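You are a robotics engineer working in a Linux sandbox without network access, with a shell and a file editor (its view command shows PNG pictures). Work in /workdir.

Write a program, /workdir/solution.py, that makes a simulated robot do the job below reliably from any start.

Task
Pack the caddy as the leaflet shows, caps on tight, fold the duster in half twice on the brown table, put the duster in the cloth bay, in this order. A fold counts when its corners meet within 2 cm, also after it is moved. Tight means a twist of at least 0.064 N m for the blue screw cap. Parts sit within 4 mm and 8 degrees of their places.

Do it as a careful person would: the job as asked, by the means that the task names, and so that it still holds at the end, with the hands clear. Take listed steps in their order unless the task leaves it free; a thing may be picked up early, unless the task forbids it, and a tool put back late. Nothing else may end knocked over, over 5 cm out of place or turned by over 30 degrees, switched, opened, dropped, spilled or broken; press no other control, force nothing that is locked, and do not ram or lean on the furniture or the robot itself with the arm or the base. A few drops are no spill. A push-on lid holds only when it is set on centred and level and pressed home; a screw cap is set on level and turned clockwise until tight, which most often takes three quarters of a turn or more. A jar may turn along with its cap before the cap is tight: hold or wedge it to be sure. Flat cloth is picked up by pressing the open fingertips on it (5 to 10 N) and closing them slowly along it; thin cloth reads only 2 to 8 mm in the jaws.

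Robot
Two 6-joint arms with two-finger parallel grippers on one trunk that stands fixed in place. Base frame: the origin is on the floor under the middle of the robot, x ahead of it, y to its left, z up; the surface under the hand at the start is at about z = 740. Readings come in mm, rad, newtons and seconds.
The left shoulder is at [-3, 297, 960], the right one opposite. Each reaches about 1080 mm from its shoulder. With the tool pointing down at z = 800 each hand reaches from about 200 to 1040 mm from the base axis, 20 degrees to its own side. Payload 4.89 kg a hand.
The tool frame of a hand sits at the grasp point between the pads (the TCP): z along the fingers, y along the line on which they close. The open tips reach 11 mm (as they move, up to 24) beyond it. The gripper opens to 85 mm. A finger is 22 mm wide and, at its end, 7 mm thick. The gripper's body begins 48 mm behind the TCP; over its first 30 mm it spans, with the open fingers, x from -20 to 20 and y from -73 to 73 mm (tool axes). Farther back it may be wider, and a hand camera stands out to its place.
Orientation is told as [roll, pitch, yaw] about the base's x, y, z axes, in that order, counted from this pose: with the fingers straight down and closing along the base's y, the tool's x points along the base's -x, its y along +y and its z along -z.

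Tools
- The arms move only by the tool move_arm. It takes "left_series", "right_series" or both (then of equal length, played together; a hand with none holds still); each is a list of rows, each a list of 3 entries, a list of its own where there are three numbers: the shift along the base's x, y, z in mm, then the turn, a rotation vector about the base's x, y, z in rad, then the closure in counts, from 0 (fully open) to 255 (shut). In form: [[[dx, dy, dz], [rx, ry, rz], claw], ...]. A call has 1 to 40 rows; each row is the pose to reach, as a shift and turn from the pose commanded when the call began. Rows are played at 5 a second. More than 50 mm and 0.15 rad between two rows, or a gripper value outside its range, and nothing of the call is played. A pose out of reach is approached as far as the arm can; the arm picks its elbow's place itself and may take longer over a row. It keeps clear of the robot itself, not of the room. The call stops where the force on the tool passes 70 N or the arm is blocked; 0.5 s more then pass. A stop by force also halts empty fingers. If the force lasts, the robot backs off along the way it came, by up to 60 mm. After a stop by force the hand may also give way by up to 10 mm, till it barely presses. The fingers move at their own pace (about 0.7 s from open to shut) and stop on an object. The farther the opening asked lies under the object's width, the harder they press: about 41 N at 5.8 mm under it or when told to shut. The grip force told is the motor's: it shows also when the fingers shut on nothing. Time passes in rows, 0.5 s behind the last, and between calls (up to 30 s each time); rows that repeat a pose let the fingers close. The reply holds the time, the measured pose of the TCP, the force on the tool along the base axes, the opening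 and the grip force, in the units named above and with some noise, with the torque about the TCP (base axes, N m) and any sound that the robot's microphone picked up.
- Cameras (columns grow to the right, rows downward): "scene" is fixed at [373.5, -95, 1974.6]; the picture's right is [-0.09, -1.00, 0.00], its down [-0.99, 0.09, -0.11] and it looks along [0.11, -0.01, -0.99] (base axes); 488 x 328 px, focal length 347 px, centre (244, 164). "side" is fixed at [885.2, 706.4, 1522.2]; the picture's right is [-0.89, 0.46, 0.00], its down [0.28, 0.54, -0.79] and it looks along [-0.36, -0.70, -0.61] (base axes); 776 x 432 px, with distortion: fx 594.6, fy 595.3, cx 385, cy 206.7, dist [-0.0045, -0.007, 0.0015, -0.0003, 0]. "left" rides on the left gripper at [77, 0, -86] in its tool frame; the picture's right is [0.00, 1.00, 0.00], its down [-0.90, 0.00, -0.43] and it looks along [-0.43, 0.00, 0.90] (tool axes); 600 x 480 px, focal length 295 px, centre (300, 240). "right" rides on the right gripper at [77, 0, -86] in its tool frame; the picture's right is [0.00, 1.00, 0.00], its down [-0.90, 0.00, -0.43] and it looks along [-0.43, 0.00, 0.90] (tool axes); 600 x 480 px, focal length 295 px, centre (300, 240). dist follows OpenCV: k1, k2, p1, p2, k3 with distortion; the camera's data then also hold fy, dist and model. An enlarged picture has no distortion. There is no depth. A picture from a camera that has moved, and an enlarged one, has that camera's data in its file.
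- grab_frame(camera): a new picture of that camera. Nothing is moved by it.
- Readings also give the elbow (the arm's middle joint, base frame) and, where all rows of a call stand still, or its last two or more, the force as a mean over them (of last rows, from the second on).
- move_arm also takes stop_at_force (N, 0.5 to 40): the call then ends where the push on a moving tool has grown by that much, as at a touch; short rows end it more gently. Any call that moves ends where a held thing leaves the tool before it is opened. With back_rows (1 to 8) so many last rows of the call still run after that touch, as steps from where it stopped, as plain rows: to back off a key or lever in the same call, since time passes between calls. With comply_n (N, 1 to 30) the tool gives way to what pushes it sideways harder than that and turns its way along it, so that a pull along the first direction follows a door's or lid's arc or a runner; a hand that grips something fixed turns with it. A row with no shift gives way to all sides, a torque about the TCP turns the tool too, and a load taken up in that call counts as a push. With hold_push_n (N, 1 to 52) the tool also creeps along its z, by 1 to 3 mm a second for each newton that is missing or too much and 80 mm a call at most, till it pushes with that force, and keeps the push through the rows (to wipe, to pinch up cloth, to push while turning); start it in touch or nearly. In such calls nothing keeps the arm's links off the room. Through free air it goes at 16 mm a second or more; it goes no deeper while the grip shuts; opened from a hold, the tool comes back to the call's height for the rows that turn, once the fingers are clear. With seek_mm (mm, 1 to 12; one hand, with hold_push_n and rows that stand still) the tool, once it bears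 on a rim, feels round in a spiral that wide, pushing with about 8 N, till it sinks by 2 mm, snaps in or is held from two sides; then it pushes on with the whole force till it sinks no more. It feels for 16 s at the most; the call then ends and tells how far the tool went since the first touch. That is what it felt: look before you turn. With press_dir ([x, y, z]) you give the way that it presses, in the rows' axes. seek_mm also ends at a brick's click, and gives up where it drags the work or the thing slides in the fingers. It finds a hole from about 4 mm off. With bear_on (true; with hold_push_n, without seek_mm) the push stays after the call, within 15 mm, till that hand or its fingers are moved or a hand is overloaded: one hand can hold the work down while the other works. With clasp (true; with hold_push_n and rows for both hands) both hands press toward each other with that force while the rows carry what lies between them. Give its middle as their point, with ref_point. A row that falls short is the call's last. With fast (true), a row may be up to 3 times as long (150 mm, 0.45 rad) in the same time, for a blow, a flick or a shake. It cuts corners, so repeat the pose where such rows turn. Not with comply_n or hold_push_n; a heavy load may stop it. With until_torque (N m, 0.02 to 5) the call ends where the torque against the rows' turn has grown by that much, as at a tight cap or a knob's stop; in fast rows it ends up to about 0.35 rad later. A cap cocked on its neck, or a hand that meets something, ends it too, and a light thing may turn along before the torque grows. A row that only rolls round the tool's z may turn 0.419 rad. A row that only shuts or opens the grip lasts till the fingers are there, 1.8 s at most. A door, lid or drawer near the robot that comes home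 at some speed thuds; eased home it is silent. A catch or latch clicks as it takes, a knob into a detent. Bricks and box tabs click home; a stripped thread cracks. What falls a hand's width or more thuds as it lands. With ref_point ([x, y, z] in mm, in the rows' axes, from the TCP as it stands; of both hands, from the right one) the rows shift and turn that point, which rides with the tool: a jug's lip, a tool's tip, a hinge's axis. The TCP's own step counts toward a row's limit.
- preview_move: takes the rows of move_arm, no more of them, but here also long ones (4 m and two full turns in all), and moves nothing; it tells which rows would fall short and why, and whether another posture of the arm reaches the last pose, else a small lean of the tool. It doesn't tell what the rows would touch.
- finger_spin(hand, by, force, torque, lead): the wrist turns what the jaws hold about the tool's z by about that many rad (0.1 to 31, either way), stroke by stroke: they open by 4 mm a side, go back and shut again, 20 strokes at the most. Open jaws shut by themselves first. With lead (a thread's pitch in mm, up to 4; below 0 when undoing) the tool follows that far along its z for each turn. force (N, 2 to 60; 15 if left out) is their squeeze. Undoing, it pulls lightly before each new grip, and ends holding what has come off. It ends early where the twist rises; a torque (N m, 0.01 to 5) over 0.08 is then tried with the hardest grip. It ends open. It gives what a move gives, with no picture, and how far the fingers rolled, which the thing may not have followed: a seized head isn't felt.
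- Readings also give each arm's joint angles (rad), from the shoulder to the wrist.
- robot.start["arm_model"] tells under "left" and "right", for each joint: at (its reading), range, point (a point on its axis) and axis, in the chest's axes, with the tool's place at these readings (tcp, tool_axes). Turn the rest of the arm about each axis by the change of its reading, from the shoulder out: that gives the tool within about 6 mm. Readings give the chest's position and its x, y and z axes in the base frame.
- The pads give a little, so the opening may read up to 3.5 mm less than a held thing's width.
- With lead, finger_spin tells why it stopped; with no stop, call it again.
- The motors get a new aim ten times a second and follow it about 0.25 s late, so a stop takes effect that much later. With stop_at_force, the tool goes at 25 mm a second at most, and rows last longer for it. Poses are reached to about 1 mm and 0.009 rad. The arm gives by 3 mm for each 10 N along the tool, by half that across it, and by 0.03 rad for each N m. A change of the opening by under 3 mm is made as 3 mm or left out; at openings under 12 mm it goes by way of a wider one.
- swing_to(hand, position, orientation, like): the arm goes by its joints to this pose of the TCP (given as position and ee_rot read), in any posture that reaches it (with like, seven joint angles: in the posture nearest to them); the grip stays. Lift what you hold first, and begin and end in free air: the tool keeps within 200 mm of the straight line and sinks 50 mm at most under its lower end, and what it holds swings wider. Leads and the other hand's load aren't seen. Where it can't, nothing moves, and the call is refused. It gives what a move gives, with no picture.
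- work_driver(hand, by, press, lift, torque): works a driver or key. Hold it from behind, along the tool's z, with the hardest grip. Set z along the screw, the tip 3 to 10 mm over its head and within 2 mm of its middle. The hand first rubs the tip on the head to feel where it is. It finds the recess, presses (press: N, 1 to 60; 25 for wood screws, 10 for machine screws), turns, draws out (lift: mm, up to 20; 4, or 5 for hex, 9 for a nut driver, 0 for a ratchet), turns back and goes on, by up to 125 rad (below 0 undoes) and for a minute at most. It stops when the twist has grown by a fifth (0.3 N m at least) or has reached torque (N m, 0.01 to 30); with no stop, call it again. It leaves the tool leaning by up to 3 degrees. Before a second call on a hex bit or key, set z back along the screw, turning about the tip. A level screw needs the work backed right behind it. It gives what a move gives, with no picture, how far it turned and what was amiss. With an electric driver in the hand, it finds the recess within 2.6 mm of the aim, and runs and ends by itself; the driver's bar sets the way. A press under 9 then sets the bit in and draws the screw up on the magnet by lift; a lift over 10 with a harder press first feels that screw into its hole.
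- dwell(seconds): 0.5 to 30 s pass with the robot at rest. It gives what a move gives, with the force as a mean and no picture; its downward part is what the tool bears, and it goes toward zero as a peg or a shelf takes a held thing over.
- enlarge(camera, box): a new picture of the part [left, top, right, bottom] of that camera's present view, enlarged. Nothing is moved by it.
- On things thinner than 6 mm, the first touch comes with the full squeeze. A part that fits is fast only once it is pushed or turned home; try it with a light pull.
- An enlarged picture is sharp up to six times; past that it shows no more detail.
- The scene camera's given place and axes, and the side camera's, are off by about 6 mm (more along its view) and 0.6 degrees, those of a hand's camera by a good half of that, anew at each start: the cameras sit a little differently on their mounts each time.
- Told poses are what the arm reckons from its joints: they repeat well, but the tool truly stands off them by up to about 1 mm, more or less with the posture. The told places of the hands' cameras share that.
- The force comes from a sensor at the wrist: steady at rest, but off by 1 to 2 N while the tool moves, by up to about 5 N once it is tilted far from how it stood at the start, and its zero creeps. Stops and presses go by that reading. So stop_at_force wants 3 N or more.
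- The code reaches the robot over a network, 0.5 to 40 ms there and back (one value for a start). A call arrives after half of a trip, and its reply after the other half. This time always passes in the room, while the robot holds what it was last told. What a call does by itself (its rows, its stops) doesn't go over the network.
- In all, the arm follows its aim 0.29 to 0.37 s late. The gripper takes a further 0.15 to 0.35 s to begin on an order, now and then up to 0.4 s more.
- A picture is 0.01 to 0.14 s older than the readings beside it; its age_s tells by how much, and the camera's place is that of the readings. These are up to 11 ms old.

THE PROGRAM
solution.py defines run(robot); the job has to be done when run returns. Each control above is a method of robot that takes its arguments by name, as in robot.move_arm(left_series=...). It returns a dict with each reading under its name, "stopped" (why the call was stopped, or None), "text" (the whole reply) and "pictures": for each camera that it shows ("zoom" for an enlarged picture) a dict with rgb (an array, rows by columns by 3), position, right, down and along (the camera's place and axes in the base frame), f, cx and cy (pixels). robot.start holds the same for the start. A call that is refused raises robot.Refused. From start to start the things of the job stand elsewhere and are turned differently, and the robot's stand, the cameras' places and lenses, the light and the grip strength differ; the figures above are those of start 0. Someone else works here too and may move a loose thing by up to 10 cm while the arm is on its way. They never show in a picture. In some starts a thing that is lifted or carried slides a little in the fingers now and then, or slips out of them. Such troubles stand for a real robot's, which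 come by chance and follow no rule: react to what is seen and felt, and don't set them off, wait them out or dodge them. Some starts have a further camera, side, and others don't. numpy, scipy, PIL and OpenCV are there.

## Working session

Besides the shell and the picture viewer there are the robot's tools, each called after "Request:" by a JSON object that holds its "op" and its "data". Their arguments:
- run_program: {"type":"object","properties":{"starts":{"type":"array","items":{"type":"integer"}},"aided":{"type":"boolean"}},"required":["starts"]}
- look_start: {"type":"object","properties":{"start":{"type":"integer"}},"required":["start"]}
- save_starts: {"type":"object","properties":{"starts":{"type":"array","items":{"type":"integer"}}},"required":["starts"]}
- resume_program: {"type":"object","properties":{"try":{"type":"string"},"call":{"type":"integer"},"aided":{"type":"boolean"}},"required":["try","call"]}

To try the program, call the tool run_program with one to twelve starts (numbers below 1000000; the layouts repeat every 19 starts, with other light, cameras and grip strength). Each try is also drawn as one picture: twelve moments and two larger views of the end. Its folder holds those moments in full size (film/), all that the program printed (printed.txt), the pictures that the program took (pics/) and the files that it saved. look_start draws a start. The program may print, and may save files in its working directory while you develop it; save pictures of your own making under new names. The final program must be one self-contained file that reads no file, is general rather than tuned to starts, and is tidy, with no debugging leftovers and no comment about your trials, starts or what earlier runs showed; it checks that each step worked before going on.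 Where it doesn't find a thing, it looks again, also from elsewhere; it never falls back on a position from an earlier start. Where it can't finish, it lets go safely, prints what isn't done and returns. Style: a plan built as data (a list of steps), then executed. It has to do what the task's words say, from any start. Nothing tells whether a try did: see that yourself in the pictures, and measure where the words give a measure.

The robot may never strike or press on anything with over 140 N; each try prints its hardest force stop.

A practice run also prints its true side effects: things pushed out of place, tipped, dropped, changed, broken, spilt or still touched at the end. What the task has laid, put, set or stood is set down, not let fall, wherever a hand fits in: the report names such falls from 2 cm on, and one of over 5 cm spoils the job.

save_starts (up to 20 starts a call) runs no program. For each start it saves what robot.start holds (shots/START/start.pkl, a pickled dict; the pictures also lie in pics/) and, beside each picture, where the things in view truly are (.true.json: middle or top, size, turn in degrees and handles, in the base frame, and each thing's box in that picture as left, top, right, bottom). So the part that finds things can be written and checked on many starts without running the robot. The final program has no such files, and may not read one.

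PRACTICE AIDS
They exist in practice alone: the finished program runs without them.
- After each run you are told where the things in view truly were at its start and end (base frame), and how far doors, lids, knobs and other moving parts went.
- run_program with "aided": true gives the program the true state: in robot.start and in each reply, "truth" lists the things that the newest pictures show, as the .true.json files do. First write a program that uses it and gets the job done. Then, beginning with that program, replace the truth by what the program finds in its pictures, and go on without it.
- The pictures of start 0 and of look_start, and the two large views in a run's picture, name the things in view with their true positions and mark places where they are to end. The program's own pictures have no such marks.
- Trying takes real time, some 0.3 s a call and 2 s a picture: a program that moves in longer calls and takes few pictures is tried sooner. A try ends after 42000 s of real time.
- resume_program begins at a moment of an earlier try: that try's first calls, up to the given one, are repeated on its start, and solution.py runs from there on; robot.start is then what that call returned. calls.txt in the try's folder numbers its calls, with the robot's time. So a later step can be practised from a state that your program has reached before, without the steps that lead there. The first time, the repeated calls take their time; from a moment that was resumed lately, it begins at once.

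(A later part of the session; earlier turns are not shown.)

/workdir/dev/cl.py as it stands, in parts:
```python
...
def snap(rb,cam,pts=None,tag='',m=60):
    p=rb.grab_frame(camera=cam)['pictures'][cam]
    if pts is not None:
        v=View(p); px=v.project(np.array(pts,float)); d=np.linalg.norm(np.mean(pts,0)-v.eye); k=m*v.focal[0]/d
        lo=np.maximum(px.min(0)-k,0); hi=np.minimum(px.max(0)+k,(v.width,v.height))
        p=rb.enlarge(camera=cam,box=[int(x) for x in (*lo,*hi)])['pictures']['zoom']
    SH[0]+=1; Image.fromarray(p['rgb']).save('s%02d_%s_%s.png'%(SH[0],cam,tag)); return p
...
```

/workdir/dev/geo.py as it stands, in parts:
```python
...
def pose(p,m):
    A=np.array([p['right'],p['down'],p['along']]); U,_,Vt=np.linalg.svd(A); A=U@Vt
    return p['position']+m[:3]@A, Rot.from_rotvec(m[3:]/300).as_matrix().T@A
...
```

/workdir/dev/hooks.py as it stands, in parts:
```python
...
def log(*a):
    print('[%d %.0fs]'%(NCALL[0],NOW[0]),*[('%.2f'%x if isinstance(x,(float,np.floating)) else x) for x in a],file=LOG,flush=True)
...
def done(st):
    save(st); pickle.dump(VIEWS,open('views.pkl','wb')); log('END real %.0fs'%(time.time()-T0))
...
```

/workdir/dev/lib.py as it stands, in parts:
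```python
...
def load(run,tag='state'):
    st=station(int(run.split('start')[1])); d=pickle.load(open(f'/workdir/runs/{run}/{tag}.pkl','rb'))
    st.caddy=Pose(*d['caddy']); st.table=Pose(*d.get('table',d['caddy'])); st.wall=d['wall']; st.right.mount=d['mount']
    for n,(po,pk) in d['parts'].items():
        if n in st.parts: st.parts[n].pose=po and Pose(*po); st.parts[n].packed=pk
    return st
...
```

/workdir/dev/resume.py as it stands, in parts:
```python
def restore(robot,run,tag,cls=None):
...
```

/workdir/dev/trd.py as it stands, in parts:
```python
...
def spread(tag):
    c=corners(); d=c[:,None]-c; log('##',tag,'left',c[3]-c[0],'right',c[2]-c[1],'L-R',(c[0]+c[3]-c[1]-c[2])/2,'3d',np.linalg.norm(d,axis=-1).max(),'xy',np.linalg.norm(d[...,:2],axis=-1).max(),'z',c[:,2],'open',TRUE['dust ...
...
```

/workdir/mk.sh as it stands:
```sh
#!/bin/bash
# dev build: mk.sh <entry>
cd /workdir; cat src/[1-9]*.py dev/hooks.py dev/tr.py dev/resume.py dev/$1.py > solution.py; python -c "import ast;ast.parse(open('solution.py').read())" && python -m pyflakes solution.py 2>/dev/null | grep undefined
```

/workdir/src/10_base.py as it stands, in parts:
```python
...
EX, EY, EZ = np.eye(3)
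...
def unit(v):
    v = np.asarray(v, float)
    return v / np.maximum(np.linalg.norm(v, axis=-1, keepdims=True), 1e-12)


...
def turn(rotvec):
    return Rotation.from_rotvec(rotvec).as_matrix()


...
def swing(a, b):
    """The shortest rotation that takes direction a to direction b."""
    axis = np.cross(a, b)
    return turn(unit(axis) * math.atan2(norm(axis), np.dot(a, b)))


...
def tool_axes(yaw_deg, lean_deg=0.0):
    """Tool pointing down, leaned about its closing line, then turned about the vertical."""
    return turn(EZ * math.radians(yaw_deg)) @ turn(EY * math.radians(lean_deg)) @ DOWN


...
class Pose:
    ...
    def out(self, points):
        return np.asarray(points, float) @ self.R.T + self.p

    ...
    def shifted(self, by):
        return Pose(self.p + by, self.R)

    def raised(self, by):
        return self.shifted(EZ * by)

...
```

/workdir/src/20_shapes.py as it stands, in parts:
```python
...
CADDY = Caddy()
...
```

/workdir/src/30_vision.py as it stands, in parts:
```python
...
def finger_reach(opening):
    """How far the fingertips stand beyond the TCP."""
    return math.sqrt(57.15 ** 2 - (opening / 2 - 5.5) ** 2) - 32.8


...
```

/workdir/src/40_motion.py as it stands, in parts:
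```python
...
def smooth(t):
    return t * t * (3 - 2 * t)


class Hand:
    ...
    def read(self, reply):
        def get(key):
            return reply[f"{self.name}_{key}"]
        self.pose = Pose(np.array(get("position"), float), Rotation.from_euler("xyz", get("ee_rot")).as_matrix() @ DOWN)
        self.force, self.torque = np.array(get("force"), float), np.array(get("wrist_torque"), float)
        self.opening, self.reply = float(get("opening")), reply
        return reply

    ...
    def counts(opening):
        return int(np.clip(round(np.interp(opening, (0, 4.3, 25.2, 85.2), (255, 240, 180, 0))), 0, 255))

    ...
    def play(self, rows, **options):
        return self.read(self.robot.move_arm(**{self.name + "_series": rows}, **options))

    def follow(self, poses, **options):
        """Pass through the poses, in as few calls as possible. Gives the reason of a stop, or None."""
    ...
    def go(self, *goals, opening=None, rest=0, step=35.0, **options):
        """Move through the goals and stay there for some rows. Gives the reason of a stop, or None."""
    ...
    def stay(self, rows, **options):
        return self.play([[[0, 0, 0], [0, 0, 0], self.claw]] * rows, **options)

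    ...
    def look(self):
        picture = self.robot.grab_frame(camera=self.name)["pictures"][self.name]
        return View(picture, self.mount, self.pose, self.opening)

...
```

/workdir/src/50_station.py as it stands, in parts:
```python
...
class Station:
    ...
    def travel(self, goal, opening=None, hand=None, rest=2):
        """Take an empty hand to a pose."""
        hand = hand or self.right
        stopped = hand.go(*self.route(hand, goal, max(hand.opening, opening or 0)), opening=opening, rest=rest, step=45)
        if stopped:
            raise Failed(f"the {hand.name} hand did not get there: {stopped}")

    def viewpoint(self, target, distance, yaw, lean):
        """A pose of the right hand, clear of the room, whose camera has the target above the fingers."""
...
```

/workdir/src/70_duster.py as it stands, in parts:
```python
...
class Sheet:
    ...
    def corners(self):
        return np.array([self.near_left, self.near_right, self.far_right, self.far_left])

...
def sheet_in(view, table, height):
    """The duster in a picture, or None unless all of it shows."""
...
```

```bash
cd /workdir && cat src/70_duster.py src/90_plan.py; for f in hooks tr resume e5 cl trd d6 d7 v; do echo "#### $f"; cat dev/$f.py; done
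```

```text
# -------------------------------------------------------------------------------------- duster

@dataclass
class Sheet:
    """The duster as seen from above: its outline on the table, and its four outermost corners."""
    outline: np.ndarray
    near_left: np.ndarray
    near_right: np.ndarray
    far_right: np.ndarray
    far_left: np.ndarray

    @property
    def corners(self):
        return np.array([self.near_left, self.near_right, self.far_right, self.far_left])

    @property
    def middle(self):
        return self.corners.mean(axis=0)

    @property
    def ahead(self):
        return (self.far_left + self.far_right - self.near_left - self.near_right) / 2

    @property
    def leftward(self):
        return (self.far_left + self.near_left - self.far_right - self.near_right) / 2

    def edge(self, point, outward):
        """Where a finger's track through a point leaves the cloth."""
        offsets = self.outline - point
        on_track = np.abs(offsets @ np.cross(EZ, outward)) < PAD_HALF_WIDTH
        return point + outward * (offsets[on_track] @ outward).max()


def sheet_in(view, table, height):
    """The duster in a picture, or None unless all of it shows."""
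    mask = cv2.morphologyEx(view.mask("yellow").astype(np.uint8), cv2.MORPH_OPEN, np.ones((2, 2), np.uint8))
    mask &= view.mask("yellow")
    contours = cv2.findContours(cv2.morphologyEx(mask, cv2.MORPH_CLOSE, np.ones((5, 5), np.uint8)),
                                cv2.RETR_EXTERNAL, cv2.CHAIN_APPROX_NONE)[0]
    if not contours:
        return None
    outline = view.on_level(max(contours, key=cv2.contourArea)[:, 0] + 0.5, table.p[2] + height)
    middle, size, angle = cv2.minAreaRect(table.into(outline)[:, :2].astype(np.float32))
    if min(size) < 60 or not view.sees(outline + 4 * unit(outline - outline.mean(axis=0))).all():
        return None
    outline[:, 2] = table.p[2]
    yaw = (angle + 45) % 90 - 45
    return Sheet(outline, *(outline[np.argmax(outline @ table.R @ heading(yaw + a))] for a in (135, -135, -45, 45)))


def together(hands, paths, **options):
    """Take one hand or both along paths of equal length. Gives the reason of a stop, or None."""
    reply = hands[0].robot.move_arm(**{h.name + "_series": h.rows(path) for h, path in zip(hands, paths)}, **options)
    for hand in hands:
        hand.read(reply)
    return reply["stopped"]


def shift_together(hands, shift, step, rest=1):
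    count = max(1, math.ceil(1.5 * norm(shift) / step))
    shares = np.r_[smooth(np.arange(1, count + 1) / count), np.ones(rest)]
    return together(hands, [[hand.pose.shifted(s * shift) for s in shares] for hand in hands])


def mirrored(point, origin, normal):
    return point - 2 * np.dot(point - origin, normal) * normal


@dataclass
class Pinch:
    opening: float    # of the jaws as they are set on the cloth
    beyond: float     # the outer finger stands this far beyond the cloth's edge
    short: float      # the pinch is laid down this far short of its place, as the hem springs out
    height: float     # of the fingertips as they let go
    release: float    # opening as they let go
    sweep: float      # they then move on by this much, to turn the hem over


FIRST_FOLD = Pinch(36, 4, 10, 16, 16, 45)
SECOND_FOLD = Pinch(42, 4, 26, 20, 20, 52)
CARRY = Pinch(56, 2, 0, 8, 40, 0)
PRESS = 7.0
INSET = 62.0


class Folder(Packer):
    """Folds the duster and lays it in the cloth bay."""

    def __init__(self, robot):
        super().__init__(robot)
        self.sheet = None

    def find_duster(self, distance, height=1.0):
        """Measure the duster from above, from farther off if need be."""
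        target = self.table.out((-80, 440, 0)) if self.sheet is None else self.sheet.middle
        for more, yaw in ((0, 0), (90, 0), (140, 30), (140, -40)):
            self.travel(self.viewpoint(target, distance + more, yaw, 8), opening=85, rest=3)
            self.sheet = sheet_in(self.right.look(), self.table, height)
            if self.sheet is not None:
                return self.sheet
        raise Failed("the duster was not found")

    def pinch(self, hands, edges, inward, how, sides):
        """Pinch up the cloth at points of its edge, each with a hand whose camera is to that side of the way inward."""
        tools = []
        for hand, edge, side in zip(hands, edges, sides):
            x = side * np.cross(EZ, inward)
            R = np.c_[x, np.cross(-EZ, x), -EZ]
            tools.append(Pose(edge + inward * (how.opening / 2 - how.beyond) + EZ * (finger_reach(how.opening) + 8), R))
        for hand, tool in reversed(list(zip(hands, tools))):
            self.travel(tool.raised(70), how.opening, hand, rest=0)
        shift_together(hands, -70 * EZ, 25, 2)
        for _ in range(2):
            together(hands, [[hand.pose] * 7 for hand in hands], hold_push_n=PRESS)
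            if min(hand.force[2] for hand in hands) > PRESS - 3:
                break
        claws = np.r_[np.linspace(hands[0].claw, 255, 10), 255, 255]
        rows = [[(inward * min(i / 9, 1) * (how.opening / 2 + 1)).tolist(), [0, 0, 0], int(claw)] for i, claw in enumerate(claws)]
        reply = self.robot.move_arm(**{hand.name + "_series": rows for hand in hands}, hold_push_n=PRESS)
        for hand in hands:
            hand.read(reply)
            hand.claw = 255

    def turn_over(self, hands, origin, inward, how):
        """Carry the pinched edge over a crease through origin, lay it down, and stroke its hem flat."""
        paths = []
        for hand in hands:
            start = hand.pose
            goal = mirrored(start.p, origin, inward) - inward * how.short
            goal[2] = self.table_z + finger_reach(0) + how.height
            paths.append([Pose(start.p + (goal - start.p) * smooth(t) + EZ * 100 * math.sin(math.pi * t) ** 0.9, start.R)
                          for t in np.linspace(0, 1, 24)[1:]])
        together(hands, paths)
        for hand in hands:
            hand.claw = hand.counts(how.release)
        shift_together(hands, 0 * EZ, 1, 4)
        shift_together(hands, inward * how.sweep, 8)
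        shift_together(hands, 90 * EZ, 35, 0)

    def first_fold(self):
        sheet = self.find_duster(450)
        across = unit(sheet.leftward)
        inward = -unit(unit(sheet.ahead) + np.cross(across, EZ))
        edges = [sheet.edge(p, -inward) for p in (sheet.far_left - INSET * across, sheet.far_right + INSET * across)]
        hands = [self.left, self.right]
        self.pinch(hands, edges, inward, FIRST_FOLD, (-1, 1))
        self.turn_over(hands, sheet.middle, inward, FIRST_FOLD)
        self.park_left()

    def second_fold(self):
        sheet = self.find_duster(380, 4)
        inward = unit(sheet.near_right - sheet.near_left)
        edge = sheet.edge((sheet.near_left + sheet.far_left) / 2, -inward)
        self.pinch([self.right], [edge], inward, SECOND_FOLD, (-1,))
        self.turn_over([self.right], (sheet.near_left + sheet.near_right) / 2, inward, SECOND_FOLD)

    def stow(self):
        hand, sheet = self.right, self.find_duster(300, 8)
        inward = unit(sheet.ahead)
        edge = sheet.edge((sheet.near_left + sheet.near_right) / 2, -inward)
        length = np.dot(sheet.edge(sheet.middle, inward) - edge, inward)
        self.pinch([hand], [edge], inward, CARRY, (1,))
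        trail = length - CARRY.opening
        start = hand.pose
        hand.follow([start.shifted(trail * (inward * (1 - math.cos(a)) * 0.7 + EZ * math.sin(a)) + EZ * 60 * a / (math.pi / 2))
                     for a in smooth(np.linspace(0, 1, 12)[1:]) * math.pi / 2])
        bay = self.caddy @ Pose(CADDY.BAY)
        ahead = bay.R[:, 0]
        end = Pose(bay.p + ahead * (length / 2 - trail) + EZ * (finger_reach(0) + CARRY.height), swing(inward, ahead) @ start.R)
        hand.go(end.shifted(ahead * (trail + 10) + EZ * (hand.pose.p[2] - end.p[2])), rest=3, step=25)
        hand.go(end.shifted(ahead * (trail + 10) + EZ * (trail + 5)), end.shifted(ahead * trail * 0.5 + EZ * trail * 0.7), end, rest=1, step=20)
        hand.set_opening(CARRY.release)
        hand.go(hand.pose.raised(120))


# ---------------------------------------------------------------------------------------- plan

CONTAINERS = {"swab tube": "far right", "polish jar": "middle right", "dust blower": "middle left",
              "spray can": "near right", "dropper bottle": "near left"}

#       what is to be done, the method that does it, its arguments
PLAN = [
    ("find the things", "survey", ()),
    ("make room for the hand", "make_room", (CONTAINERS,)),
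    *((f"stand the {name} in its pocket", "seat", (name, seat)) for name, seat in CONTAINERS.items()),
    ("press the green cap on the swab tube", "push_cap", ("green cap", "swab tube", 66.0)),
    ("press the red cap on the spray can", "push_cap", ("red cap", "spray can", 83.0)),
    ("screw the blue cap on the dropper bottle", "screw_cap", ("blue cap", "dropper bottle", 75.0)),
    ("stand the black brush in the right socket", "seat", ("black brush", "right socket")),
    ("stand the blue brush in the left socket", "seat", ("blue brush", "left socket")),
]
#### hooks

# ======================= development hooks (not part of the final program)
import pickle, time, functools, os
np.set_printoptions(precision=2,suppress=True,linewidth=170)
TN={'dropper bottle':'dropper bottle','spray can':'red spray can','dust blower':'dust blower','polish jar':'polish jar','swab tube':'swab tube','blue cap':'blue screw cap','red cap':'red snap cap','green cap':'green push cap','blue brush':'soft dusting brush','black brush':'stiff flux brush'}
LOG=open('log.txt','w'); TRUE={}; NCALL=[0]; NOW=[0.0]; T0=time.time(); DUMP=[]
def log(*a):
    print('[%d %.0fs]'%(NCALL[0],NOW[0]),*[('%.2f'%x if isinstance(x,(float,np.floating)) else x) for x in a],file=LOG,flush=True)
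class Spy:
    def __init__(s,r):
        pickle.dump(r.start,open('start.pkl','wb')); s.r=r; s.start=r.start; s.Refused=r.Refused; s.note(r.start)
    def note(s,r):
        for t in r.get('truth') or []: TRUE[t['name']]=t
        NOW[0]=r.get('time_s',NOW[0])
    def __getattr__(s,n):
        def call(**k):
            r=getattr(s.r,n)(**k); NCALL[0]+=1; s.note(r)
            opts={a:b for a,b in k.items() if 'series' not in a and a not in('camera','box')}
            extra=[l for l in r['text'].split('\n') if l and not l.startswith(('left_','right_','chest','time_s','right joints','left joints','taken','stopped','head pan')) and 'times; it has' not in l]
            if opts or r['stopped'] or extra:
                h='left' if 'left_series' in k and 'right_series' not in k else 'right'
                log('   ',n,opts,'->',(r['stopped'] or '').replace('the force on the tool changed by as much as was asked; the commanded pose now','TOUCH')[:110],extra or '',*([np.array(r[h+'_position']),'F',np.array(r[h+'_force']),'Tz',r[h+'_wrist_torque'][2],'w',r[h+'_opening']] if h+'_position' in r else []))
            return r
        return call
def brief(x):
    if isinstance(x,Pose): return 'P(%s ax %s)'%(x.p,x.axis)
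    if isinstance(x,(float,np.floating)): return '%.2f'%x
    if isinstance(x,(tuple,list)): return '('+', '.join(brief(y) for y in x[:6])+')'
    if isinstance(x,View): return 'view'
    if isinstance(x,(Hand,Station,Lathe,Caddy,Part)): return getattr(x,'name','.')
    return str(x)[:90]
def trace(cls,*names):
    for n in names:
        def wrap(f,n=n):
            @functools.wraps(f)
            def g(*a,**k):
                t=time.process_time()
                try: r=f(*a,**k)
                except Exception as e: log(n,[x for x in a if isinstance(x,str)],'RAISED',repr(e)); raise
                nm=[x for x in a if isinstance(x,str)]; tr=TRUE.get(TN.get(nm[0])) if nm else None
                log(n,*nm,'->',brief(r),('true %s t%s'%(tr['centre'],tr['tilt']) if tr else ''),'(%.1fs)'%(time.process_time()-t) if time.process_time()-t>1 else '')
                return r
            return g
        if cls is None: globals()[n]=wrap(globals()[n])
        else: setattr(cls,n,wrap(getattr(cls,n)))
def vdict(v):
    return dict(rgb=cv2.imencode('.png',v.rgb)[1],position=v.told.p,right=v.told.R[:,0],down=v.told.R[:,1],along=v.told.R[:,2],f=v.focal[0],cx=v.centre[0],cy=v.centre[1],cam=(v.camera.p,v.camera.R),hand=v.hand and (v.hand.p,v.hand.R),w=v.opening,call=getattr(v,'call',0))
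VIEWS={}
_vi=View.__init__
def _init(s,*a,**k):
    _vi(s,*a,**k); s.call=NCALL[0]; VIEWS[s.call]=vdict(s)
View.__init__=_init
_fit=fit
def fit(views,shape,pose,freedoms,others=(),pivot=None):
    r=_fit(views,shape,pose,freedoms,others,pivot)
    if len(views)==1 and views[0].focal[0]>296:
        v=views[0]; im=(255*(v.rgb/255.)**.75).astype(np.uint8)
        for u in v.project(visible_contour(v,shape,r[0],others)[0]): cv2.circle(im,(int(u[0]),int(u[1])),1,(0,255,255),-1)
        cv2.putText(im,'q%.2f'%r[1],(5,470),0,.6,(255,255,0),2); cv2.imwrite('fit_%03d_%s.jpg'%(v.call,'c' if shape is CADDY else '%d'%shape.height),im[...,::-1])
    return r
def save(st,tag='state'):
    pickle.dump(dict(caddy=st.caddy and (st.caddy.p,st.caddy.R),table=st.table and (st.table.p,st.table.R),wall=st.wall,front=st.front,far_end=st.far_end,mount=st.right.mount,parts={n:(p.pose and (p.pose.p,p.pose.R),p.packed) for n,p in st.parts.items()}),open(tag+'.pkl','wb'))
def done(st):
    save(st); pickle.dump(VIEWS,open('views.pkl','wb')); log('END real %.0fs'%(time.time()-T0))
def report(st):
    log('caddy',st.caddy.p,'yaw',math.degrees(rotvec(st.caddy.R)[2]),'wall',st.wall,'mount',st.right.mount,'true bay',TRUE.get('cloth bay',{}).get('top'))
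    for n,p in st.parts.items():
        t=TRUE.get(TN[n]); c=None if p.pose is None else p.pose.out(EZ*p.shape.height/2)
        log('  ',n,c,'err',None if c is None or not t else c-t['centre'])
#### tr
trace(Station,'find_again','find_caddy_again'); trace(Packer,'confirm','press_on','tighten','recover','move_to_stopover')
def wrap_after(cls,n,f):
    o=getattr(cls,n)
    def g(s,*a,**k):
        r=o(s,*a,**k); f(s,r,*a); return r
    setattr(cls,n,g)
def tru(s,n,po):
    t=TRUE.get(TN[n]); return '%s t%s'%(po.out(EZ*s.parts[n].shape.height/2)-t['centre'],t['tilt']) if t else None
wrap_after(Packer,'look_again_at_hold',lambda s,r,*a: log('   hold',s.held,brief(s.right.pose@s.hold),'err',tru(s,s.held,s.right.pose@s.hold)))
wrap_after(Packer,'fit_held',lambda s,r,*a: log('      fit_held',a[2],r[0].p-a[1].p,'%.1fdeg'%degrees_between(r[0].axis,a[1].axis),r[1]))
wrap_after(Station,'follow_caddy',lambda s,r,*a: log('   caddy',s.caddy.p))
wrap_after(Packer,'note_hold',lambda s,r,*a: log('   held',s.held,'w',s.right.opening,'tool',brief(s.right.pose),'hold',brief(s.hold),'err',tru(s,s.held,s.right.pose@s.hold)))
wrap_after(Packer,'lower_onto',lambda s,r,*a: log('   lowered: above',s.above(a[0])))
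wrap_after(Station,'gone',lambda s,r,*a: r and log('   GONE',r))
wrap_after(Station,'caddy_in_place',lambda s,r,*a: r or log('   CADDY NOT IN PLACE'))
wrap_after(Station,'refine',lambda s,r,*a: len(a[1])==1 and log('   refine',a[0],'score',r[1],'err',tru(s,a[0],r[0])))
#### resume
def restore(robot,run,tag,cls=None):
    s=int(run.split('start')[1]); spy=Spy(robot); first=pickle.load(open(f'/workdir/shots/{s%19}/start.pkl','rb')) if s<19 else pickle.load(open(f'/workdir/runs/{run}/start.pkl','rb'))
    if 'right_position' not in robot.start: now=robot.dwell(seconds=0.5)
    else: now=robot.start
    spy.start={**first,**{k:v for k,v in now.items() if k!='pictures'}}
    st=(cls or Packer)(spy); d=pickle.load(open(f'/workdir/runs/{run}/{tag}.pkl','rb'))
    st.caddy=Pose(*d['caddy']); st.table=Pose(*d.get('table',d['caddy'])); st.wall=d['wall']; st.right.mount=d['mount']; st.front=d.get('front',-316); st.far_end=d.get('far_end',622)
    for n,(po,pk) in d['parts'].items(): st.parts[n].pose=po and Pose(*po); st.parts[n].packed=pk
    return st
#### e5
import traceback
def run(robot):
    st=Packer(Spy(robot))
    try:
        for what,m,a in PLAN:
            for k in range(3):
                try:
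                    log('=====',what); getattr(st,m)(*a); save(st,'state_%03d'%NCALL[0]); break
                except Failed as e:
                    log('FAILED',e); print('FAILED',what,e); st.recover()
            else: break
            if m=='survey': report(st)
    finally: done(st)
#### cl

# ---- cloth experiment helpers
from PIL import Image
def both(L,R,lp,rp,**o):
    while lp:
        r=L.robot.move_arm(left_series=L.rows(lp[:40]),right_series=R.rows(rp[:40]),**o); L.read(r); R.read(r); lp,rp=lp[40:],rp[40:]
        if r['stopped']: break
    return r
def lin(a,b,n): return [Pose(a.p+s*(b.p-a.p),turn(s*rotvec(b.R@a.R.T))@a.R) for s in smooth(np.arange(1,n+1)/n)]
def go2(L,R,a,b,rest=1,step=35,**o):
    n=max(len(L.path(L.pose,a,step)),len(R.path(R.pose,b,step)))
    return both(L,R,lin(L.pose,a,n)+[a]*rest,lin(R.pose,b,n)+[b]*rest,**o)
SH=[0]
def snap(rb,cam,pts=None,tag='',m=60):
    p=rb.grab_frame(camera=cam)['pictures'][cam]
    if pts is not None:
        v=View(p); px=v.project(np.array(pts,float)); d=np.linalg.norm(np.mean(pts,0)-v.eye); k=m*v.focal[0]/d
        lo=np.maximum(px.min(0)-k,0); hi=np.minimum(px.max(0)+k,(v.width,v.height))
        p=rb.enlarge(camera=cam,box=[int(x) for x in (*lo,*hi)])['pictures']['zoom']
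    SH[0]+=1; Image.fromarray(p['rgb']).save('s%02d_%s_%s.png'%(SH[0],cam,tag)); return p
def corners(): return np.array(TRUE['duster']['own_corners'])
def state(tag,L=None,R=None):
    d=TRUE['duster']; log(tag,d['own_corners'],'open',d['lies_open'],'top',d['top_z'],*([] if L is None else ['L',L.pose.p,L.force,L.opening,'R',R.pose.p,R.force,R.opening]))
def resumed(robot,s):
    rb=Spy(robot); first=pickle.load(open(f'/workdir/shots/{s%19}/start.pkl','rb'))
    now=rb.dwell(seconds=0.5); rb.start={**first,**{k:v for k,v in now.items() if k!='pictures'}}
    rb.grab_frame(camera='right')
    return rb,Hand(rb,'left'),Hand(rb,'right')
def tipto(p,R,w): return Pose(np.array(p,float)-R[:,2]*finger_reach(w),R)
def many(hands,poses,**o):
    while poses[0]:
        r=hands[0].robot.move_arm(**{h.name+'_series':h.rows(p[:40]) for h,p in zip(hands,poses)},**o)
        for h in hands: h.read(r)
        poses=[p[40:] for p in poses]
        if r['stopped']: break
    return r
def gom(hands,goals,rest=1,step=35,**o):
    n=max(len(h.path(h.pose,g,step)) for h,g in zip(hands,goals))
    return many(hands,[lin(h.pose,g,n)+[g]*rest for h,g in zip(hands,goals)],**o)
def setw(hands,w):
    for h in hands: h.claw=h.counts(w)
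def pinch(hands,edge,way,Rs,W=36,e=4,F=7,top=3,high=200):
    """edge: points on the cloth's edge; way: direction into the cloth."""
    ps=[np.r_[(p+way*(W/2-e))[:2],740] for p in edge]; A=[tipto(p,R,W) for p,R in zip(ps,Rs)]; setw(hands,W)
    gom(hands,[h.pose.raised(max(0,740+high-h.pose.p[2])) for h in hands],step=45,rest=0)
    gom(hands,[a.raised(high) for a in A],step=45,rest=0); gom(hands,[a.raised(top+3) for a in A],rest=2)
    many(hands,[[h.pose]*7 for h in hands],hold_push_n=F); log('pressed',[(h.pose.p[2]-finger_reach(W)-740,h.force[2]) for h in hands])
    rows=[[(way*min(i/9,1)*(W/2+1)).tolist(),[0,0,0],int(k)] for i,k in enumerate(np.r_[np.linspace(hands[0].claw,255,10),255,255])]
    r=hands[0].robot.move_arm(**{h.name+'_series':rows for h in hands},hold_push_n=F)
    for h in hands: h.read(r); h.claw=255
    log('closed',[(h.opening,h.pose.p[2]-23.8-740) for h in hands])
    return [p+way*(W/2+1) for p in ps]
def flip(hands,a,b,way,zend,H=100,wopen=16,sweep=45,tag='',out=None):
    rb=hands[0].robot; ts=np.linspace(0,1,24)[1:]
    many(hands,[[tipto(p+(q-p)*smooth(t)+EZ*(H*math.sin(math.pi*t)**.9+zend*t),h.pose.R,2) for t in ts] for h,p,q in zip(hands,a,b)])
    h=hands[-1]; snap(rb,h.name,None,tag+'laid'); state('laid'); log([h.opening for h in hands])
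    setw(hands,wopen); many(hands,[[h.pose]*5 for h in hands])
    gom(hands,[h.pose.shifted(way*sweep+(0 if out is None else out[i])) for i,h in enumerate(hands)],step=8)
    gom(hands,[h.pose.shifted(EZ*110-way*70) for h in hands]); snap(rb,h.name,None,tag+'done'); state('released')
def spread():
    c=corners(); d=c[:,None]-c; log('SPREAD pairs',np.linalg.norm(c[[0,1]]-c[[3,2]],axis=1),'all3d',np.linalg.norm(d,axis=-1).max(),'xy',np.linalg.norm(d[...,:2],axis=-1).max())
#### trd
exec(open('/workdir/dev/cl.py').read().split('def resumed')[0].split('SH=[0]')[1].join(['from PIL import Image\nSH=[0]','']))
def spread(tag):
    c=corners(); d=c[:,None]-c; log('##',tag,'left',c[3]-c[0],'right',c[2]-c[1],'L-R',(c[0]+c[3]-c[1]-c[2])/2,'3d',np.linalg.norm(d,axis=-1).max(),'xy',np.linalg.norm(d[...,:2],axis=-1).max(),'z',c[:,2],'open',TRUE['duster']['lies_open'],'top',TRUE['duster']['top_z'])
_tg=together
def together(hands,paths,**o):
    r=_tg(hands,paths,**o)
    if VERBOSE and not o: hands[0].look(); log('      t',hands[-1].pose.p-EZ*finger_reach(hands[-1].opening),[h.opening for h in hands],corners().astype(int).tolist())
    return r
VERBOSE=False
wrap_after(Folder,'find_duster',lambda s,r,*a: (log('   sheet',r.corners[:,:2].round().astype(int).tolist(),'true',corners()[:,:2].astype(int).tolist()),spread('seen')))
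wrap_after(Folder,'pinch',lambda s,r,*a: log('   pinched',[(h.opening,h.pose.p) for h in a[0]]))
#### d6
exec(open('/workdir/dev/trd.py').read())
VERBOSE=True
def quick(st,robot):
    t=TRUE['cloth bay']['top']; st.caddy=st.table=Pose(np.array([t[0],t[1]-77,740.])); st.wall=-255; st.front=-310; st.far_end=622
    for n,p in st.parts.items():
        t=TRUE.get(TN[n])
        if t and p.stands: p.pose=Pose(np.r_[t['centre'][:2],740.])
    st.park_left()
def run(robot):
    st=Folder(Spy(robot)); rb=st.robot
    try:
        quick(st,robot)
        for m in ('first_fold','second_fold','stow'):
            log('=====',m); getattr(st,m)(); save(st,'state_%03d'%NCALL[0])
        st.find_duster(300,12)
    finally: done(st)
#### d7
exec(open('/workdir/dev/trd.py').read())
def top_pinch(st,centre,R,W,F=7):
    h=st.right; tool=Pose(np.r_[centre[:2],st.table_z+finger_reach(W)+12],R)
    st.travel(tool.raised(70),W,rest=0); h.go(tool,rest=2,step=25)
    h.stay(9,hold_push_n=F); log('pressed',h.pose.p[2]-finger_reach(W)-740,h.force)
    rows=[[[0,0,0],[0,0,0],int(k)] for k in np.r_[np.linspace(h.claw,255,14),255,255]]
    h.play(rows,hold_push_n=F); h.claw=255; log('closed',h.opening,h.pose.p[2]-23.8-740)
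def peek(st,tag):
    snap(st.robot,'left',[st.right.pose.out(EZ*60)],tag,130); spread(tag); log(corners().astype(int).tolist(),st.right.opening)
def run(robot):
    st=restore(robot,'018_start2','state_033',Folder); h=st.right; V=open('/workdir/dev/variant').read().split(); log(V)
    try:
        sh=sheet_in(h.look(),st.table,8); ex=unit(sh.ahead); ey=np.cross(EZ,ex); yaw=math.degrees(math.atan2(ex[1],ex[0]))
        st.left.go(Pose(np.array([470,260,900.]),tool_axes(-90,-35)),opening=85)
        W=float(V[1]); bay=st.caddy@Pose(CADDY.BAY); back=swing(ex,EX)
        if V[0] in 'AB':
            off=float(V[2])*(ex+ey); mid=sh.middle-off
            top_pinch(st,mid,tool_axes(yaw+(0 if V[0]=='A' else 90)),W); peek(st,'closed')
            z=h.pose.p[2]; h.go(h.pose.raised(130),step=15,rest=2); peek(st,'up')
            end=Pose(np.r_[(bay.p-back@off)[:2],z+6+1],back@h.pose.R)
            h.go(end.raised(130),step=25,rest=1); h.go(end,step=12,rest=1); peek(st,'down')
            h.stay(5,hold_push_n=4)
            rows=[[[0,0,0],[0,0,0],int(k)] for k in np.r_[np.linspace(255,h.counts(W),12),[h.counts(W)]*2]]
            h.play(rows,hold_push_n=4); h.claw=h.counts(W); peek(st,'open')
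        h.go(h.pose.raised(150),step=20); st.travel(st.viewpoint(bay.p,300,0,8),85); snap(st.robot,'right',[bay.p],'end',130); peek(st,'end')
    finally: done(st)
#### v
import sys; exec(open('/workdir/dev/lib.py').read())
vs=views(sys.argv[1]); ks=[int(k) for k in sys.argv[4:]] or sorted(vs)
mont([(255*(vs[k].rgb/255.)**.8).astype(np.uint8) for k in ks],'/workdir/view/b.png',int(sys.argv[2]),int(sys.argv[3]),ks)
```

View /workdir/start0/pics/000_side.png

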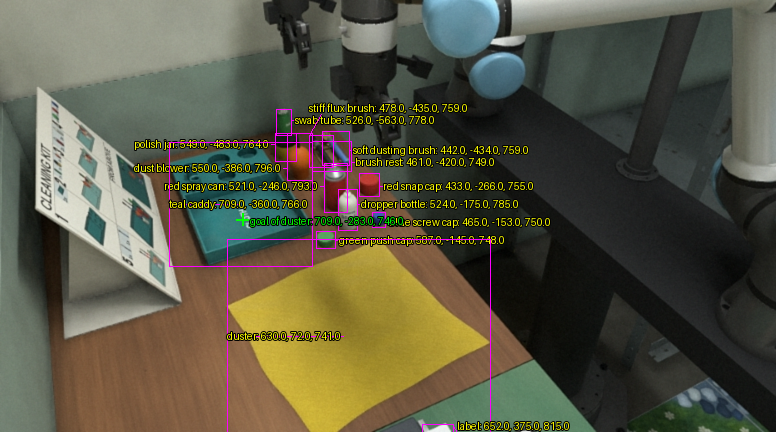

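```bash
cd /workdir && ls runs/019_start2 runs/018_start2 && cat runs/018_start2/log.txt | cut -c1-260 | tail -50; cat tools/lg.sh; cat dev/lib.py; python - <<E
import json
d=json.load(open('shots/2/pics/000_scene.true.json')) if False else None
E
ls shots/2 shots/2/pics
```

```text
runs/018_start2:
calls.txt
film
film.png
log.txt
pics
printed.txt
solution.py
start.pkl
state.pkl
state_018.pkl
state_033.pkl
state_047.pkl
views.pkl

runs/019_start2:
calls.txt
film
film.png
log.txt
pics
printed.txt
s01_left_closed.png
s02_left_up.png
s03_left_down.png
s04_left_open.png
s05_right_end.png
s06_left_end.png
solution.py
start.pkl
state.pkl
views.pkl
[1 5s] ===== first_fold
[3 10s]    sheet [[355, 213], [399, -106], [717, -69], [674, 249]] true [[350, 212], [394, -109], [715, -72], [671, 249]]
[3 10s] ## seen left [321.  37.  -1.] right [321.  37.   0.] L-R [-44.  321.    0.5] 3d 462.47 xy 462.47 z [742. 741. 741. 741.] open 1.00 top 743.00
[7 26s]       t [696.7  -8.7 747.8] [36.0, 35.7] [[350, 212, 742], [394, -109, 741], [715, -72, 741], [671, 249, 741]]
[8 28s]     move_arm {'hold_push_n': 7.0} ->   [697.1  -8.8 763.9] F [-0.7 -1.7  6.5] Tz 0.02 w 36.00
[9 31s]     move_arm {'hold_push_n': 7.0} ->   [678.4 -10.9 765.4] F [ 1.4 -1.2  6.4] Tz 0.01 w 2.40
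[9 31s]    pinched [(2.4, array([654.7, 183.9, 765.6])), (2.4, array([678.4, -10.9, 765.4]))]
[11 36s]       t [427.6  -42.5  752.91] [2.4, 2.4] [[355, 212, 742], [398, -108, 741], [451, -99, 752], [405, 210, 753]]
[13 38s]       t [427.5  -42.6  752.91] [16.4, 16.4] [[355, 212, 742], [398, -108, 741], [456, -99, 744], [407, 212, 743]]
[15 41s]       t [383.3  -48.3  752.61] [16.4, 16.4] [[355, 212, 742], [398, -108, 741], [388, -110, 748], [383, 190, 775]]
[17 43s]       t [383.4  -48.1  842.81] [16.4, 16.4] [[355, 212, 742], [398, -108, 741], [388, -110, 748], [355, 206, 755]]
[18 49s] ===== second_fold
[20 56s]    sheet [[354, 210], [391, -109], [551, -99], [514, 225]] true [[355, 212], [398, -108], [388, -110], [355, 206]]
[20 56s] ## seen left [ 0. -6. 13.] right [-10.  -2.   7.] L-R [-38. 318.   4.] 3d 323.74 xy 323.69 z [742. 741. 748. 755.] open 0.54 top 758.00
[23 62s]       t [436.4  198.1  747.79] [42.0] [[355, 212, 742], [398, -108, 741], [388, -110, 748], [355, 206, 755]]
[24 64s]     move_arm {'hold_push_n': 7.0} ->   [436.5 198.8 763.9] F [-0.3 -1.6  7.2] Tz -0.02 w 42.30
[25 67s]     move_arm {'hold_push_n': 7.0} ->   [438.8 177.3 766.3] F [-0.6  1.1  6.4] Tz 0.00 w 6.60
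[25 67s]    pinched [(6.6, array([438.8, 177.3, 766.3]))]
[27 72s]       t [462.7  -33.9  756.66] [3.8] [[393, -11, 747], [398, -106, 741], [388, -107, 744], [386, -17, 768]]
[29 74s]       t [462.7  -33.9  756.72] [19.9] [[385, -18, 749], [398, -106, 741], [388, -107, 743], [380, -24, 759]]
[31 77s]       t [468.8  -84.6  756.82] [19.9] [[396, -100, 746], [398, -105, 741], [388, -107, 741], [392, -106, 744]]
[33 79s]       t [468.5  -85.   847.12] [19.9] [[396, -100, 747], [398, -106, 741], [388, -107, 741], [392, -106, 744]]
[33 79s] ===== stow
[37 84s]    sheet [[365, 50], [392, -102], [551, -94], [535, 67]] true [[396, -100], [398, -106], [388, -107], [392, -106]]
[37 84s] ## seen left [-4. -6. -3.] right [-10.  -1.   0.] L-R [1.  3.5 4.5] 3d 12.21 xy 10.63 z [747. 741. 741. 744.] open 0.28 top 771.00
[40 92s]       t [405.   -23.3  747.98] [55.6] [[396, -100, 747], [398, -106, 741], [388, -107, 741], [392, -106, 744]]
[41 94s]     move_arm {'hold_push_n': 7.0} ->   [405.6 -23.2 762.6] F [ 0.3 -1.7  6.7] Tz -0.01 w 56.00
[42 98s]     move_arm {'hold_push_n': 7.0} ->   [434.2 -20.7 767.5] F [-1.5 -2.4  8.8] Tz 0.04 w 5.20
[42 98s]    pinched [(5.2, array([434.2, -20.7, 767.5]))]
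[53 126s]    sheet [[537, -236], [558, -353], [714, -340], [694, -191]] true [[565, -360], [562, -304], [545, -353], [555, -360]]
[53 126s] ## seen left [-10.   0.  -5.] right [-17. -49.   0.] L-R [  6.5 -31.5   4.5] 3d 56.52 xy 56.44 z [754. 747. 747. 749.] open 0.23 top 779.00
[53 126s] END real 392s
#!/bin/bash
# lg.sh run [from] [to]
sed 's/ ax \[0\. 0\. 1\.\]//g; s/, .press_dir.: \[0, 0, -1\]//; s/stopped in row [0-9]* (right hand): //; s/  */ /g' /workdir/runs/$1/log.txt | awk -v a=${2:-0} -v b=${3:-9999} '{n=substr($1,2)+0; if(n>=a&&n<=b)print}' | cut -c1-${W:-210}
import sys,pickle,time,glob; sys.path.insert(0,'/workdir/tools'); from truth import truth; from mont import mont
exec(''.join(open(f).read() for f in sorted(glob.glob('/workdir/src/[1-8]*.py'))))
np.set_printoptions(precision=2,suppress=True,linewidth=170)
TN={'dropper bottle':'dropper bottle','spray can':'red spray can','dust blower':'dust blower','polish jar':'polish jar','swab tube':'swab tube','blue cap':'blue screw cap','red cap':'red snap cap','green cap':'green push cap','blue brush':'soft dusting brush','black brush':'stiff flux brush'}
class Obj: pass
def station(s):
    r=Obj(); r.start=pickle.load(open(f'/workdir/shots/{s%19}/start.pkl','rb')); return Station(r)
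def mkview(d,mount=None):
    p=dict(d); p['rgb']=cv2.imdecode(d['rgb'],1)
    v=View(p,np.zeros(6) if mount is None else mount,d['hand'] and Pose(*d['hand']),d['w'])
    if mount is None: v.camera=Pose(*d['cam']); v.eye=v.camera.p
    v.call=d['call']; return v
def views(run,mount=None):
    return {k:mkview(d,mount) for k,d in pickle.load(open(f'/workdir/runs/{run}/views.pkl','rb')).items()}
def load(run,tag='state'):
    st=station(int(run.split('start')[1])); d=pickle.load(open(f'/workdir/runs/{run}/{tag}.pkl','rb'))
    st.caddy=Pose(*d['caddy']); st.table=Pose(*d.get('table',d['caddy'])); st.wall=d['wall']; st.right.mount=d['mount']
    for n,(po,pk) in d['parts'].items():
        if n in st.parts: st.parts[n].pose=po and Pose(*po); st.parts[n].packed=pk
    return st
def draw(v,items,scale=1.0):
    im=cv2.resize(v.rgb,None,fx=scale,fy=scale,interpolation=cv2.INTER_CUBIC); im=(255*(im/255.)**.75).astype(np.uint8)
    for sh,po in items:
        for u in v.project(visible_contour(v,sh,po,())[0])*scale: cv2.circle(im,(int(u[0]),int(u[1])),1,(0,255,255),-1)
    return im
shots/2:
pics
start.pkl

shots/2/pics:
000_left.json
000_left.png
000_left.true.json
000_right.json
000_right.png
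000_right.true.json
000_scene.json
000_scene.png
000_scene.true.json
000_side.json
000_side.png
000_side.true.json
```

```bash
cd /workdir && python dev/v.py 018_start2 3 600 20 27 31 33 37 53; python - <<E
import json
d=json.load(open('shots/2/pics/000_scene.true.json'))
for t in (d if isinstance(d,list) else d.get('things',d)):
    if 'duster' in t['name'] or 'bay' in t['name']: print(t)
E
```

```text
{'name': 'duster', 'centre': [538.0, 67.0, 741.0], 'corners': [[715.0, -72.0, 741.0], [671.0, 249.0, 741.0], [350.0, 212.0, 742.0], [394.0, -109.0, 741.0]], 'top_z': 743.0, 'own_corners': [[350.0, 212.0, 742.0], [394.0, -109.0, 741.0], [715.0, -72.0, 741.0], [671.0, 249.0, 741.0]], 'lies_open': 1.0, 'box': [275, 137, 374, 234]}
{'name': 'cloth bay', 'top': [609.0, -283.0, 746.0], 'size': [198.0, 202.0], 'yaw': -90.0}
```

View /workdir/view/b.png

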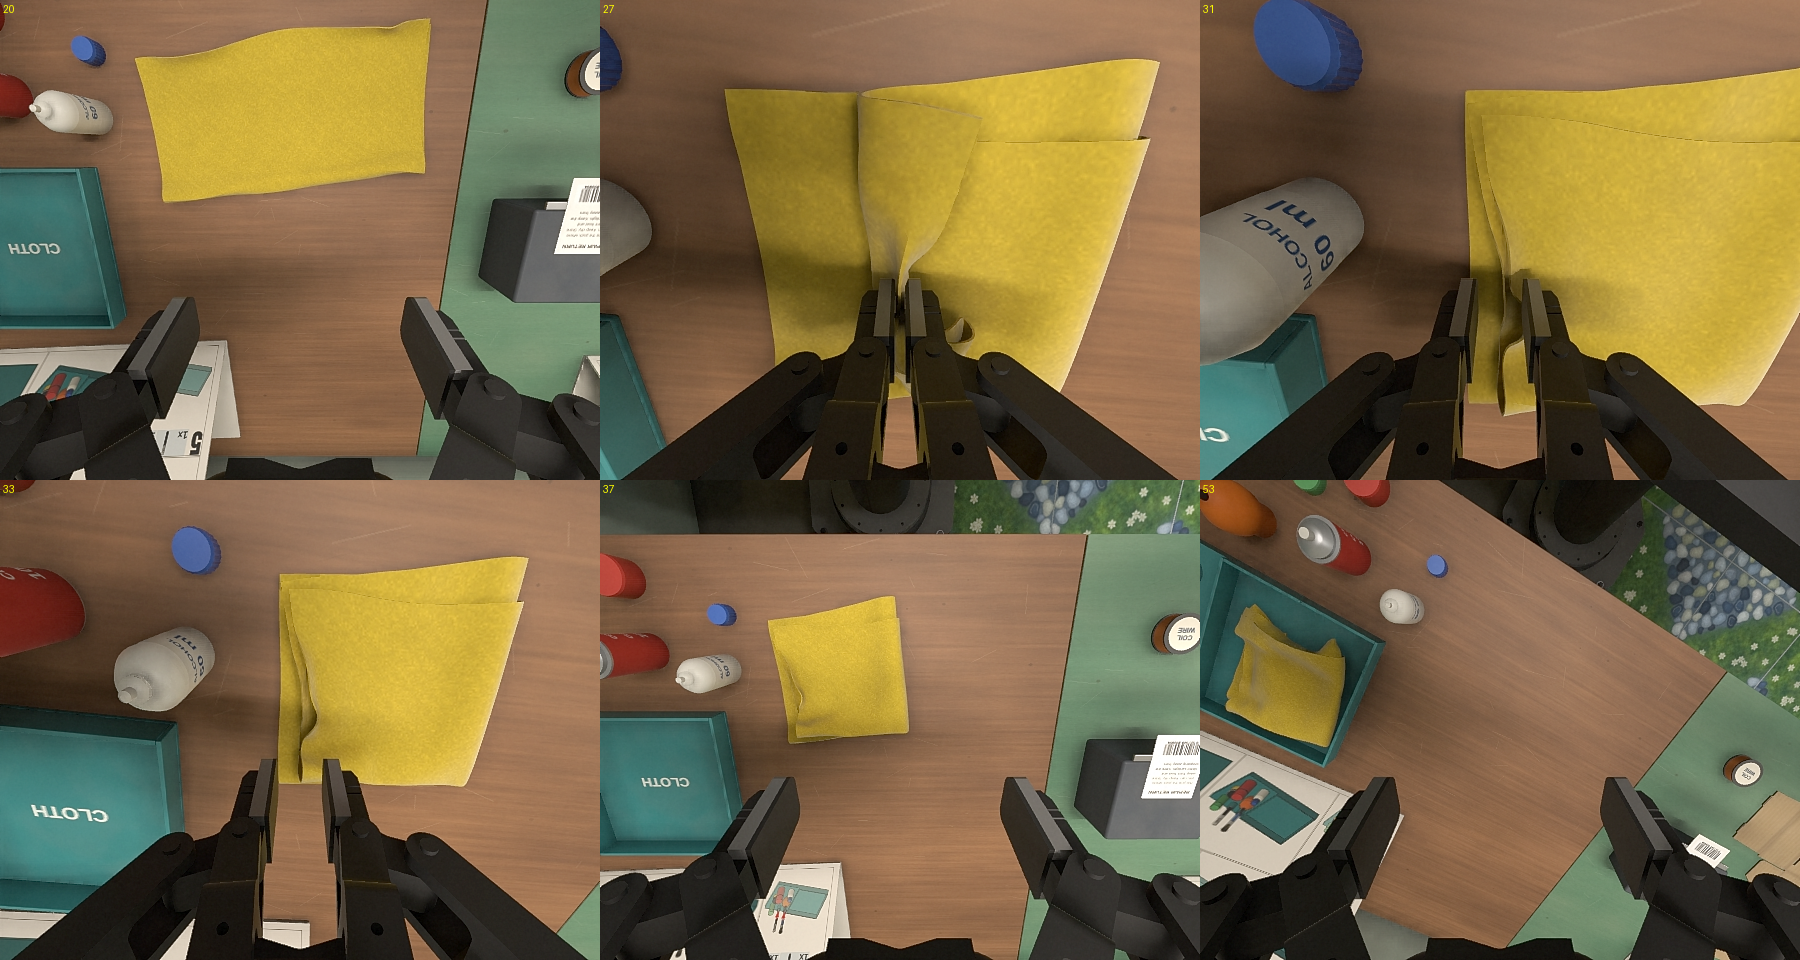

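```bash
cd /workdir && cat > dev/d8.py <<'E'
exec(open('/workdir/dev/trd.py').read())
def pop():
    ls=open('/workdir/dev/variant').read().strip().split('\n'); open('/workdir/dev/variant','w').write('\n'.join(ls[1:] or ls)); log(ls[0]); return eval('dict('+ls[0]+')')
def peek(st,tag,off=60):
    snap(st.robot,'left',[st.right.pose.out(EZ*off)],tag,130); spread(tag); log(corners().astype(int).tolist(),st.right.opening,st.right.pose.p)
def transfer(st,sh,a,b,ang,W,rot=0,lay=45,F=7,over=12,bulge=.25,openF=3,shift=0,zend=2,wopen=None):
    h=st.right; ex=unit(sh.far_right-sh.near_right+sh.far_left-sh.near_left); ey=np.cross(EZ,ex)
    c=sh.near_right+a*ex+b*ey; d=turn(EZ*math.radians(ang))@ex
    x=np.cross(EZ,d); R=np.c_[x,np.cross(-EZ,x),-EZ]
    tool=Pose(np.r_[c[:2],st.table_z+finger_reach(W)+14],R)
    st.travel(tool.raised(70),W,rest=0); h.go(tool,rest=2,step=25)
    h.stay(9,hold_push_n=F); log('pressed',h.pose.p[2]-finger_reach(W)-740,h.force)
    rows=[[(d*shift*min(i/11,1)).tolist(),[0,0,0],int(k)] for i,k in enumerate(np.r_[np.linspace(h.claw,255,12),255,255])]
    h.play(rows,hold_push_n=F); h.claw=255; log('closed',h.opening,h.pose.p[2]-23.8-740); peek(st,'closed',20)
    start=h.pose; w=turn(EZ*math.radians(lay))@ex
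    L=((sh.outline-c)@w).max()-W/2; log('L',L)
    h.follow([start.shifted(L*(w*(1-math.cos(t))*.6+EZ*math.sin(t))+EZ*55*t/(math.pi/2)) for t in smooth(np.linspace(0,1,14)[1:])*math.pi/2])
    peek(st,'up',100)
    bay=st.caddy@Pose(CADDY.BAY); M=turn(EZ*math.radians(rot))@swing(ex,bay.R[:,0])
    loc=(sh.outline-c)@np.c_[ex,ey]; mid=(loc.max(0)+loc.min(0))/2; mid=mid[0]*ex+mid[1]*ey
    w2=M@w; end=Pose(bay.p-M@mid+EZ*(finger_reach(0)+zend),M@start.R)
    top=end.shifted(w2*(L+over+W/2))
    h.go(top.raised(h.pose.p[2]-top.p[2]),rest=4,step=25)
    ts=np.linspace(0,1,16)
    h.go(top.raised(L+8),step=15)
    h.follow([end.shifted(w2*(L+over+W/2)*(1-t)+EZ*(L+8)*((1-bulge)*(1-t)+bulge*math.sqrt(1-t*t))) for t in smooth(ts[1:8]*1.0)]); peek(st,'half',60)
    h.follow([end.shifted(w2*(L+over+W/2)*(1-t)+EZ*(L+8)*((1-bulge)*(1-t)+bulge*math.sqrt(1-t*t))) for t in smooth(ts[8:])]); peek(st,'down',20)
    k=h.counts(wopen or W); rows=[[[0,0,0],[0,0,0],int(k)] for k in np.r_[np.linspace(255,k,10),[k]*2]]
    if openF: h.stay(4,hold_push_n=openF); h.play(rows,hold_push_n=openF)
    else: h.play(rows)
    h.claw=k; peek(st,'open',20)
    h.go(h.pose.raised(150),step=20); st.travel(st.viewpoint(bay.p,300,0,8),85); snap(st.robot,'right',[bay.p],'end',130); peek(st,'end')
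def run(robot):
    st=restore(robot,'018_start2','state_033',Folder); h=st.right; V=pop()
    try:
        sh=sheet_in(h.look(),st.table,8)
        st.left.go(Pose(np.array([470,260,900.]),tool_axes(-90,-35)),opening=85)
        transfer(st,sh,**V)
    finally: done(st)
E
cat > dev/variant <<'E'
a=38,b=38,ang=45,W=50
a=44,b=24,ang=0,W=50
E
./mk.sh d8
```

```text
(no output)
```

Request:
{"op": "resume_program", "data": {"try": "018_start2", "call": 37, "aided": true}}

```text
start 2: the program ran to its end; ended at 136 s after 29 calls; force stops 0; side effects: none; picture: runs/020_start2/film.png
truly, at the start (base frame, mm): dropper bottle middle [447.0, -169.0, 785.0], turned -148.0 degrees; red spray can middle [425.0, -260.0, 793.0], turned -79.0 degrees; dust blower middle [445.0, -377.0, 796.0], turned -66.0 degrees; polish jar middle [442.0, -506.0, 764.0], turned -73.0 degrees; swab tube middle [500.0, -574.0, 778.0], turned 102.0 degrees; soft dusting brush middle [337.0, -445.0, 759.0], turned 5.0 degrees; stiff flux brush middle [373.0, -442.0, 759.0], turned 5.0 degrees; blue screw cap middle [382.0, -158.0, 750.0], turned 176.0 degrees; red snap cap middle [341.0, -270.0, 755.0], turned -101.0 degrees; green push cap middle [371.0, -337.0, 748.0], turned -84.0 degrees; duster middle [538.0, 67.0, 741.0], its own corners [[350.0, 212.0, 742.0], [394.0, -109.0, 741.0], [715.0, -72.0, 741.0], [671.0, 249.0, 741.0]], 100% lying open; brown table top [644.0, -170.0, 740.0], turned -90.0 degrees; cloth bay top [609.0, -283.0, 746.0], turned -90.0 degrees; brush rest middle [355.0, -428.0, 749.0], turned -85.0 degrees; teal caddy middle [609.0, -360.0, 766.0], turned -90.0 degrees; cleaning kit leaflet middle [859.0, -245.0, 873.0], turned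 -87.0 degrees
truly, at the end (base frame, mm): dropper bottle middle [447.0, -169.0, 785.0], turned -148.0 degrees; red spray can middle [425.0, -260.0, 793.0], turned -79.0 degrees; dust blower middle [445.0, -377.0, 796.0], turned -66.0 degrees; polish jar middle [442.0, -506.0, 764.0], turned -73.0 degrees; swab tube middle [500.0, -574.0, 778.0], turned 102.0 degrees; soft dusting brush middle [337.0, -445.0, 759.0], turned 5.0 degrees; stiff flux brush middle [373.0, -442.0, 759.0], turned 5.0 degrees; blue screw cap middle [382.0, -158.0, 750.0], turned 176.0 degrees; red snap cap middle [341.0, -270.0, 755.0], turned -101.0 degrees; green push cap middle [371.0, -337.0, 748.0], turned -84.0 degrees; duster middle [615.0, -220.0, 759.0], its own corners [[547.0, -355.0, 747.0], [555.0, -121.0, 741.0], [549.0, -143.0, 741.0], [580.0, -328.0, 750.0]], 31% lying open; brown table top [644.0, -170.0, 740.0], turned -90.0 degrees; cloth bay top [609.0, -283.0, 746.0], turned -90.0 degrees; label middle [552.0, 375.0, 815.0], turned -90.0 degrees; label feeder middle [595.0, 375.0, 777.0], turned -90.0 degrees; wire reel middle [404.0, 395.0, 750.0], turned -90.0 degrees
```

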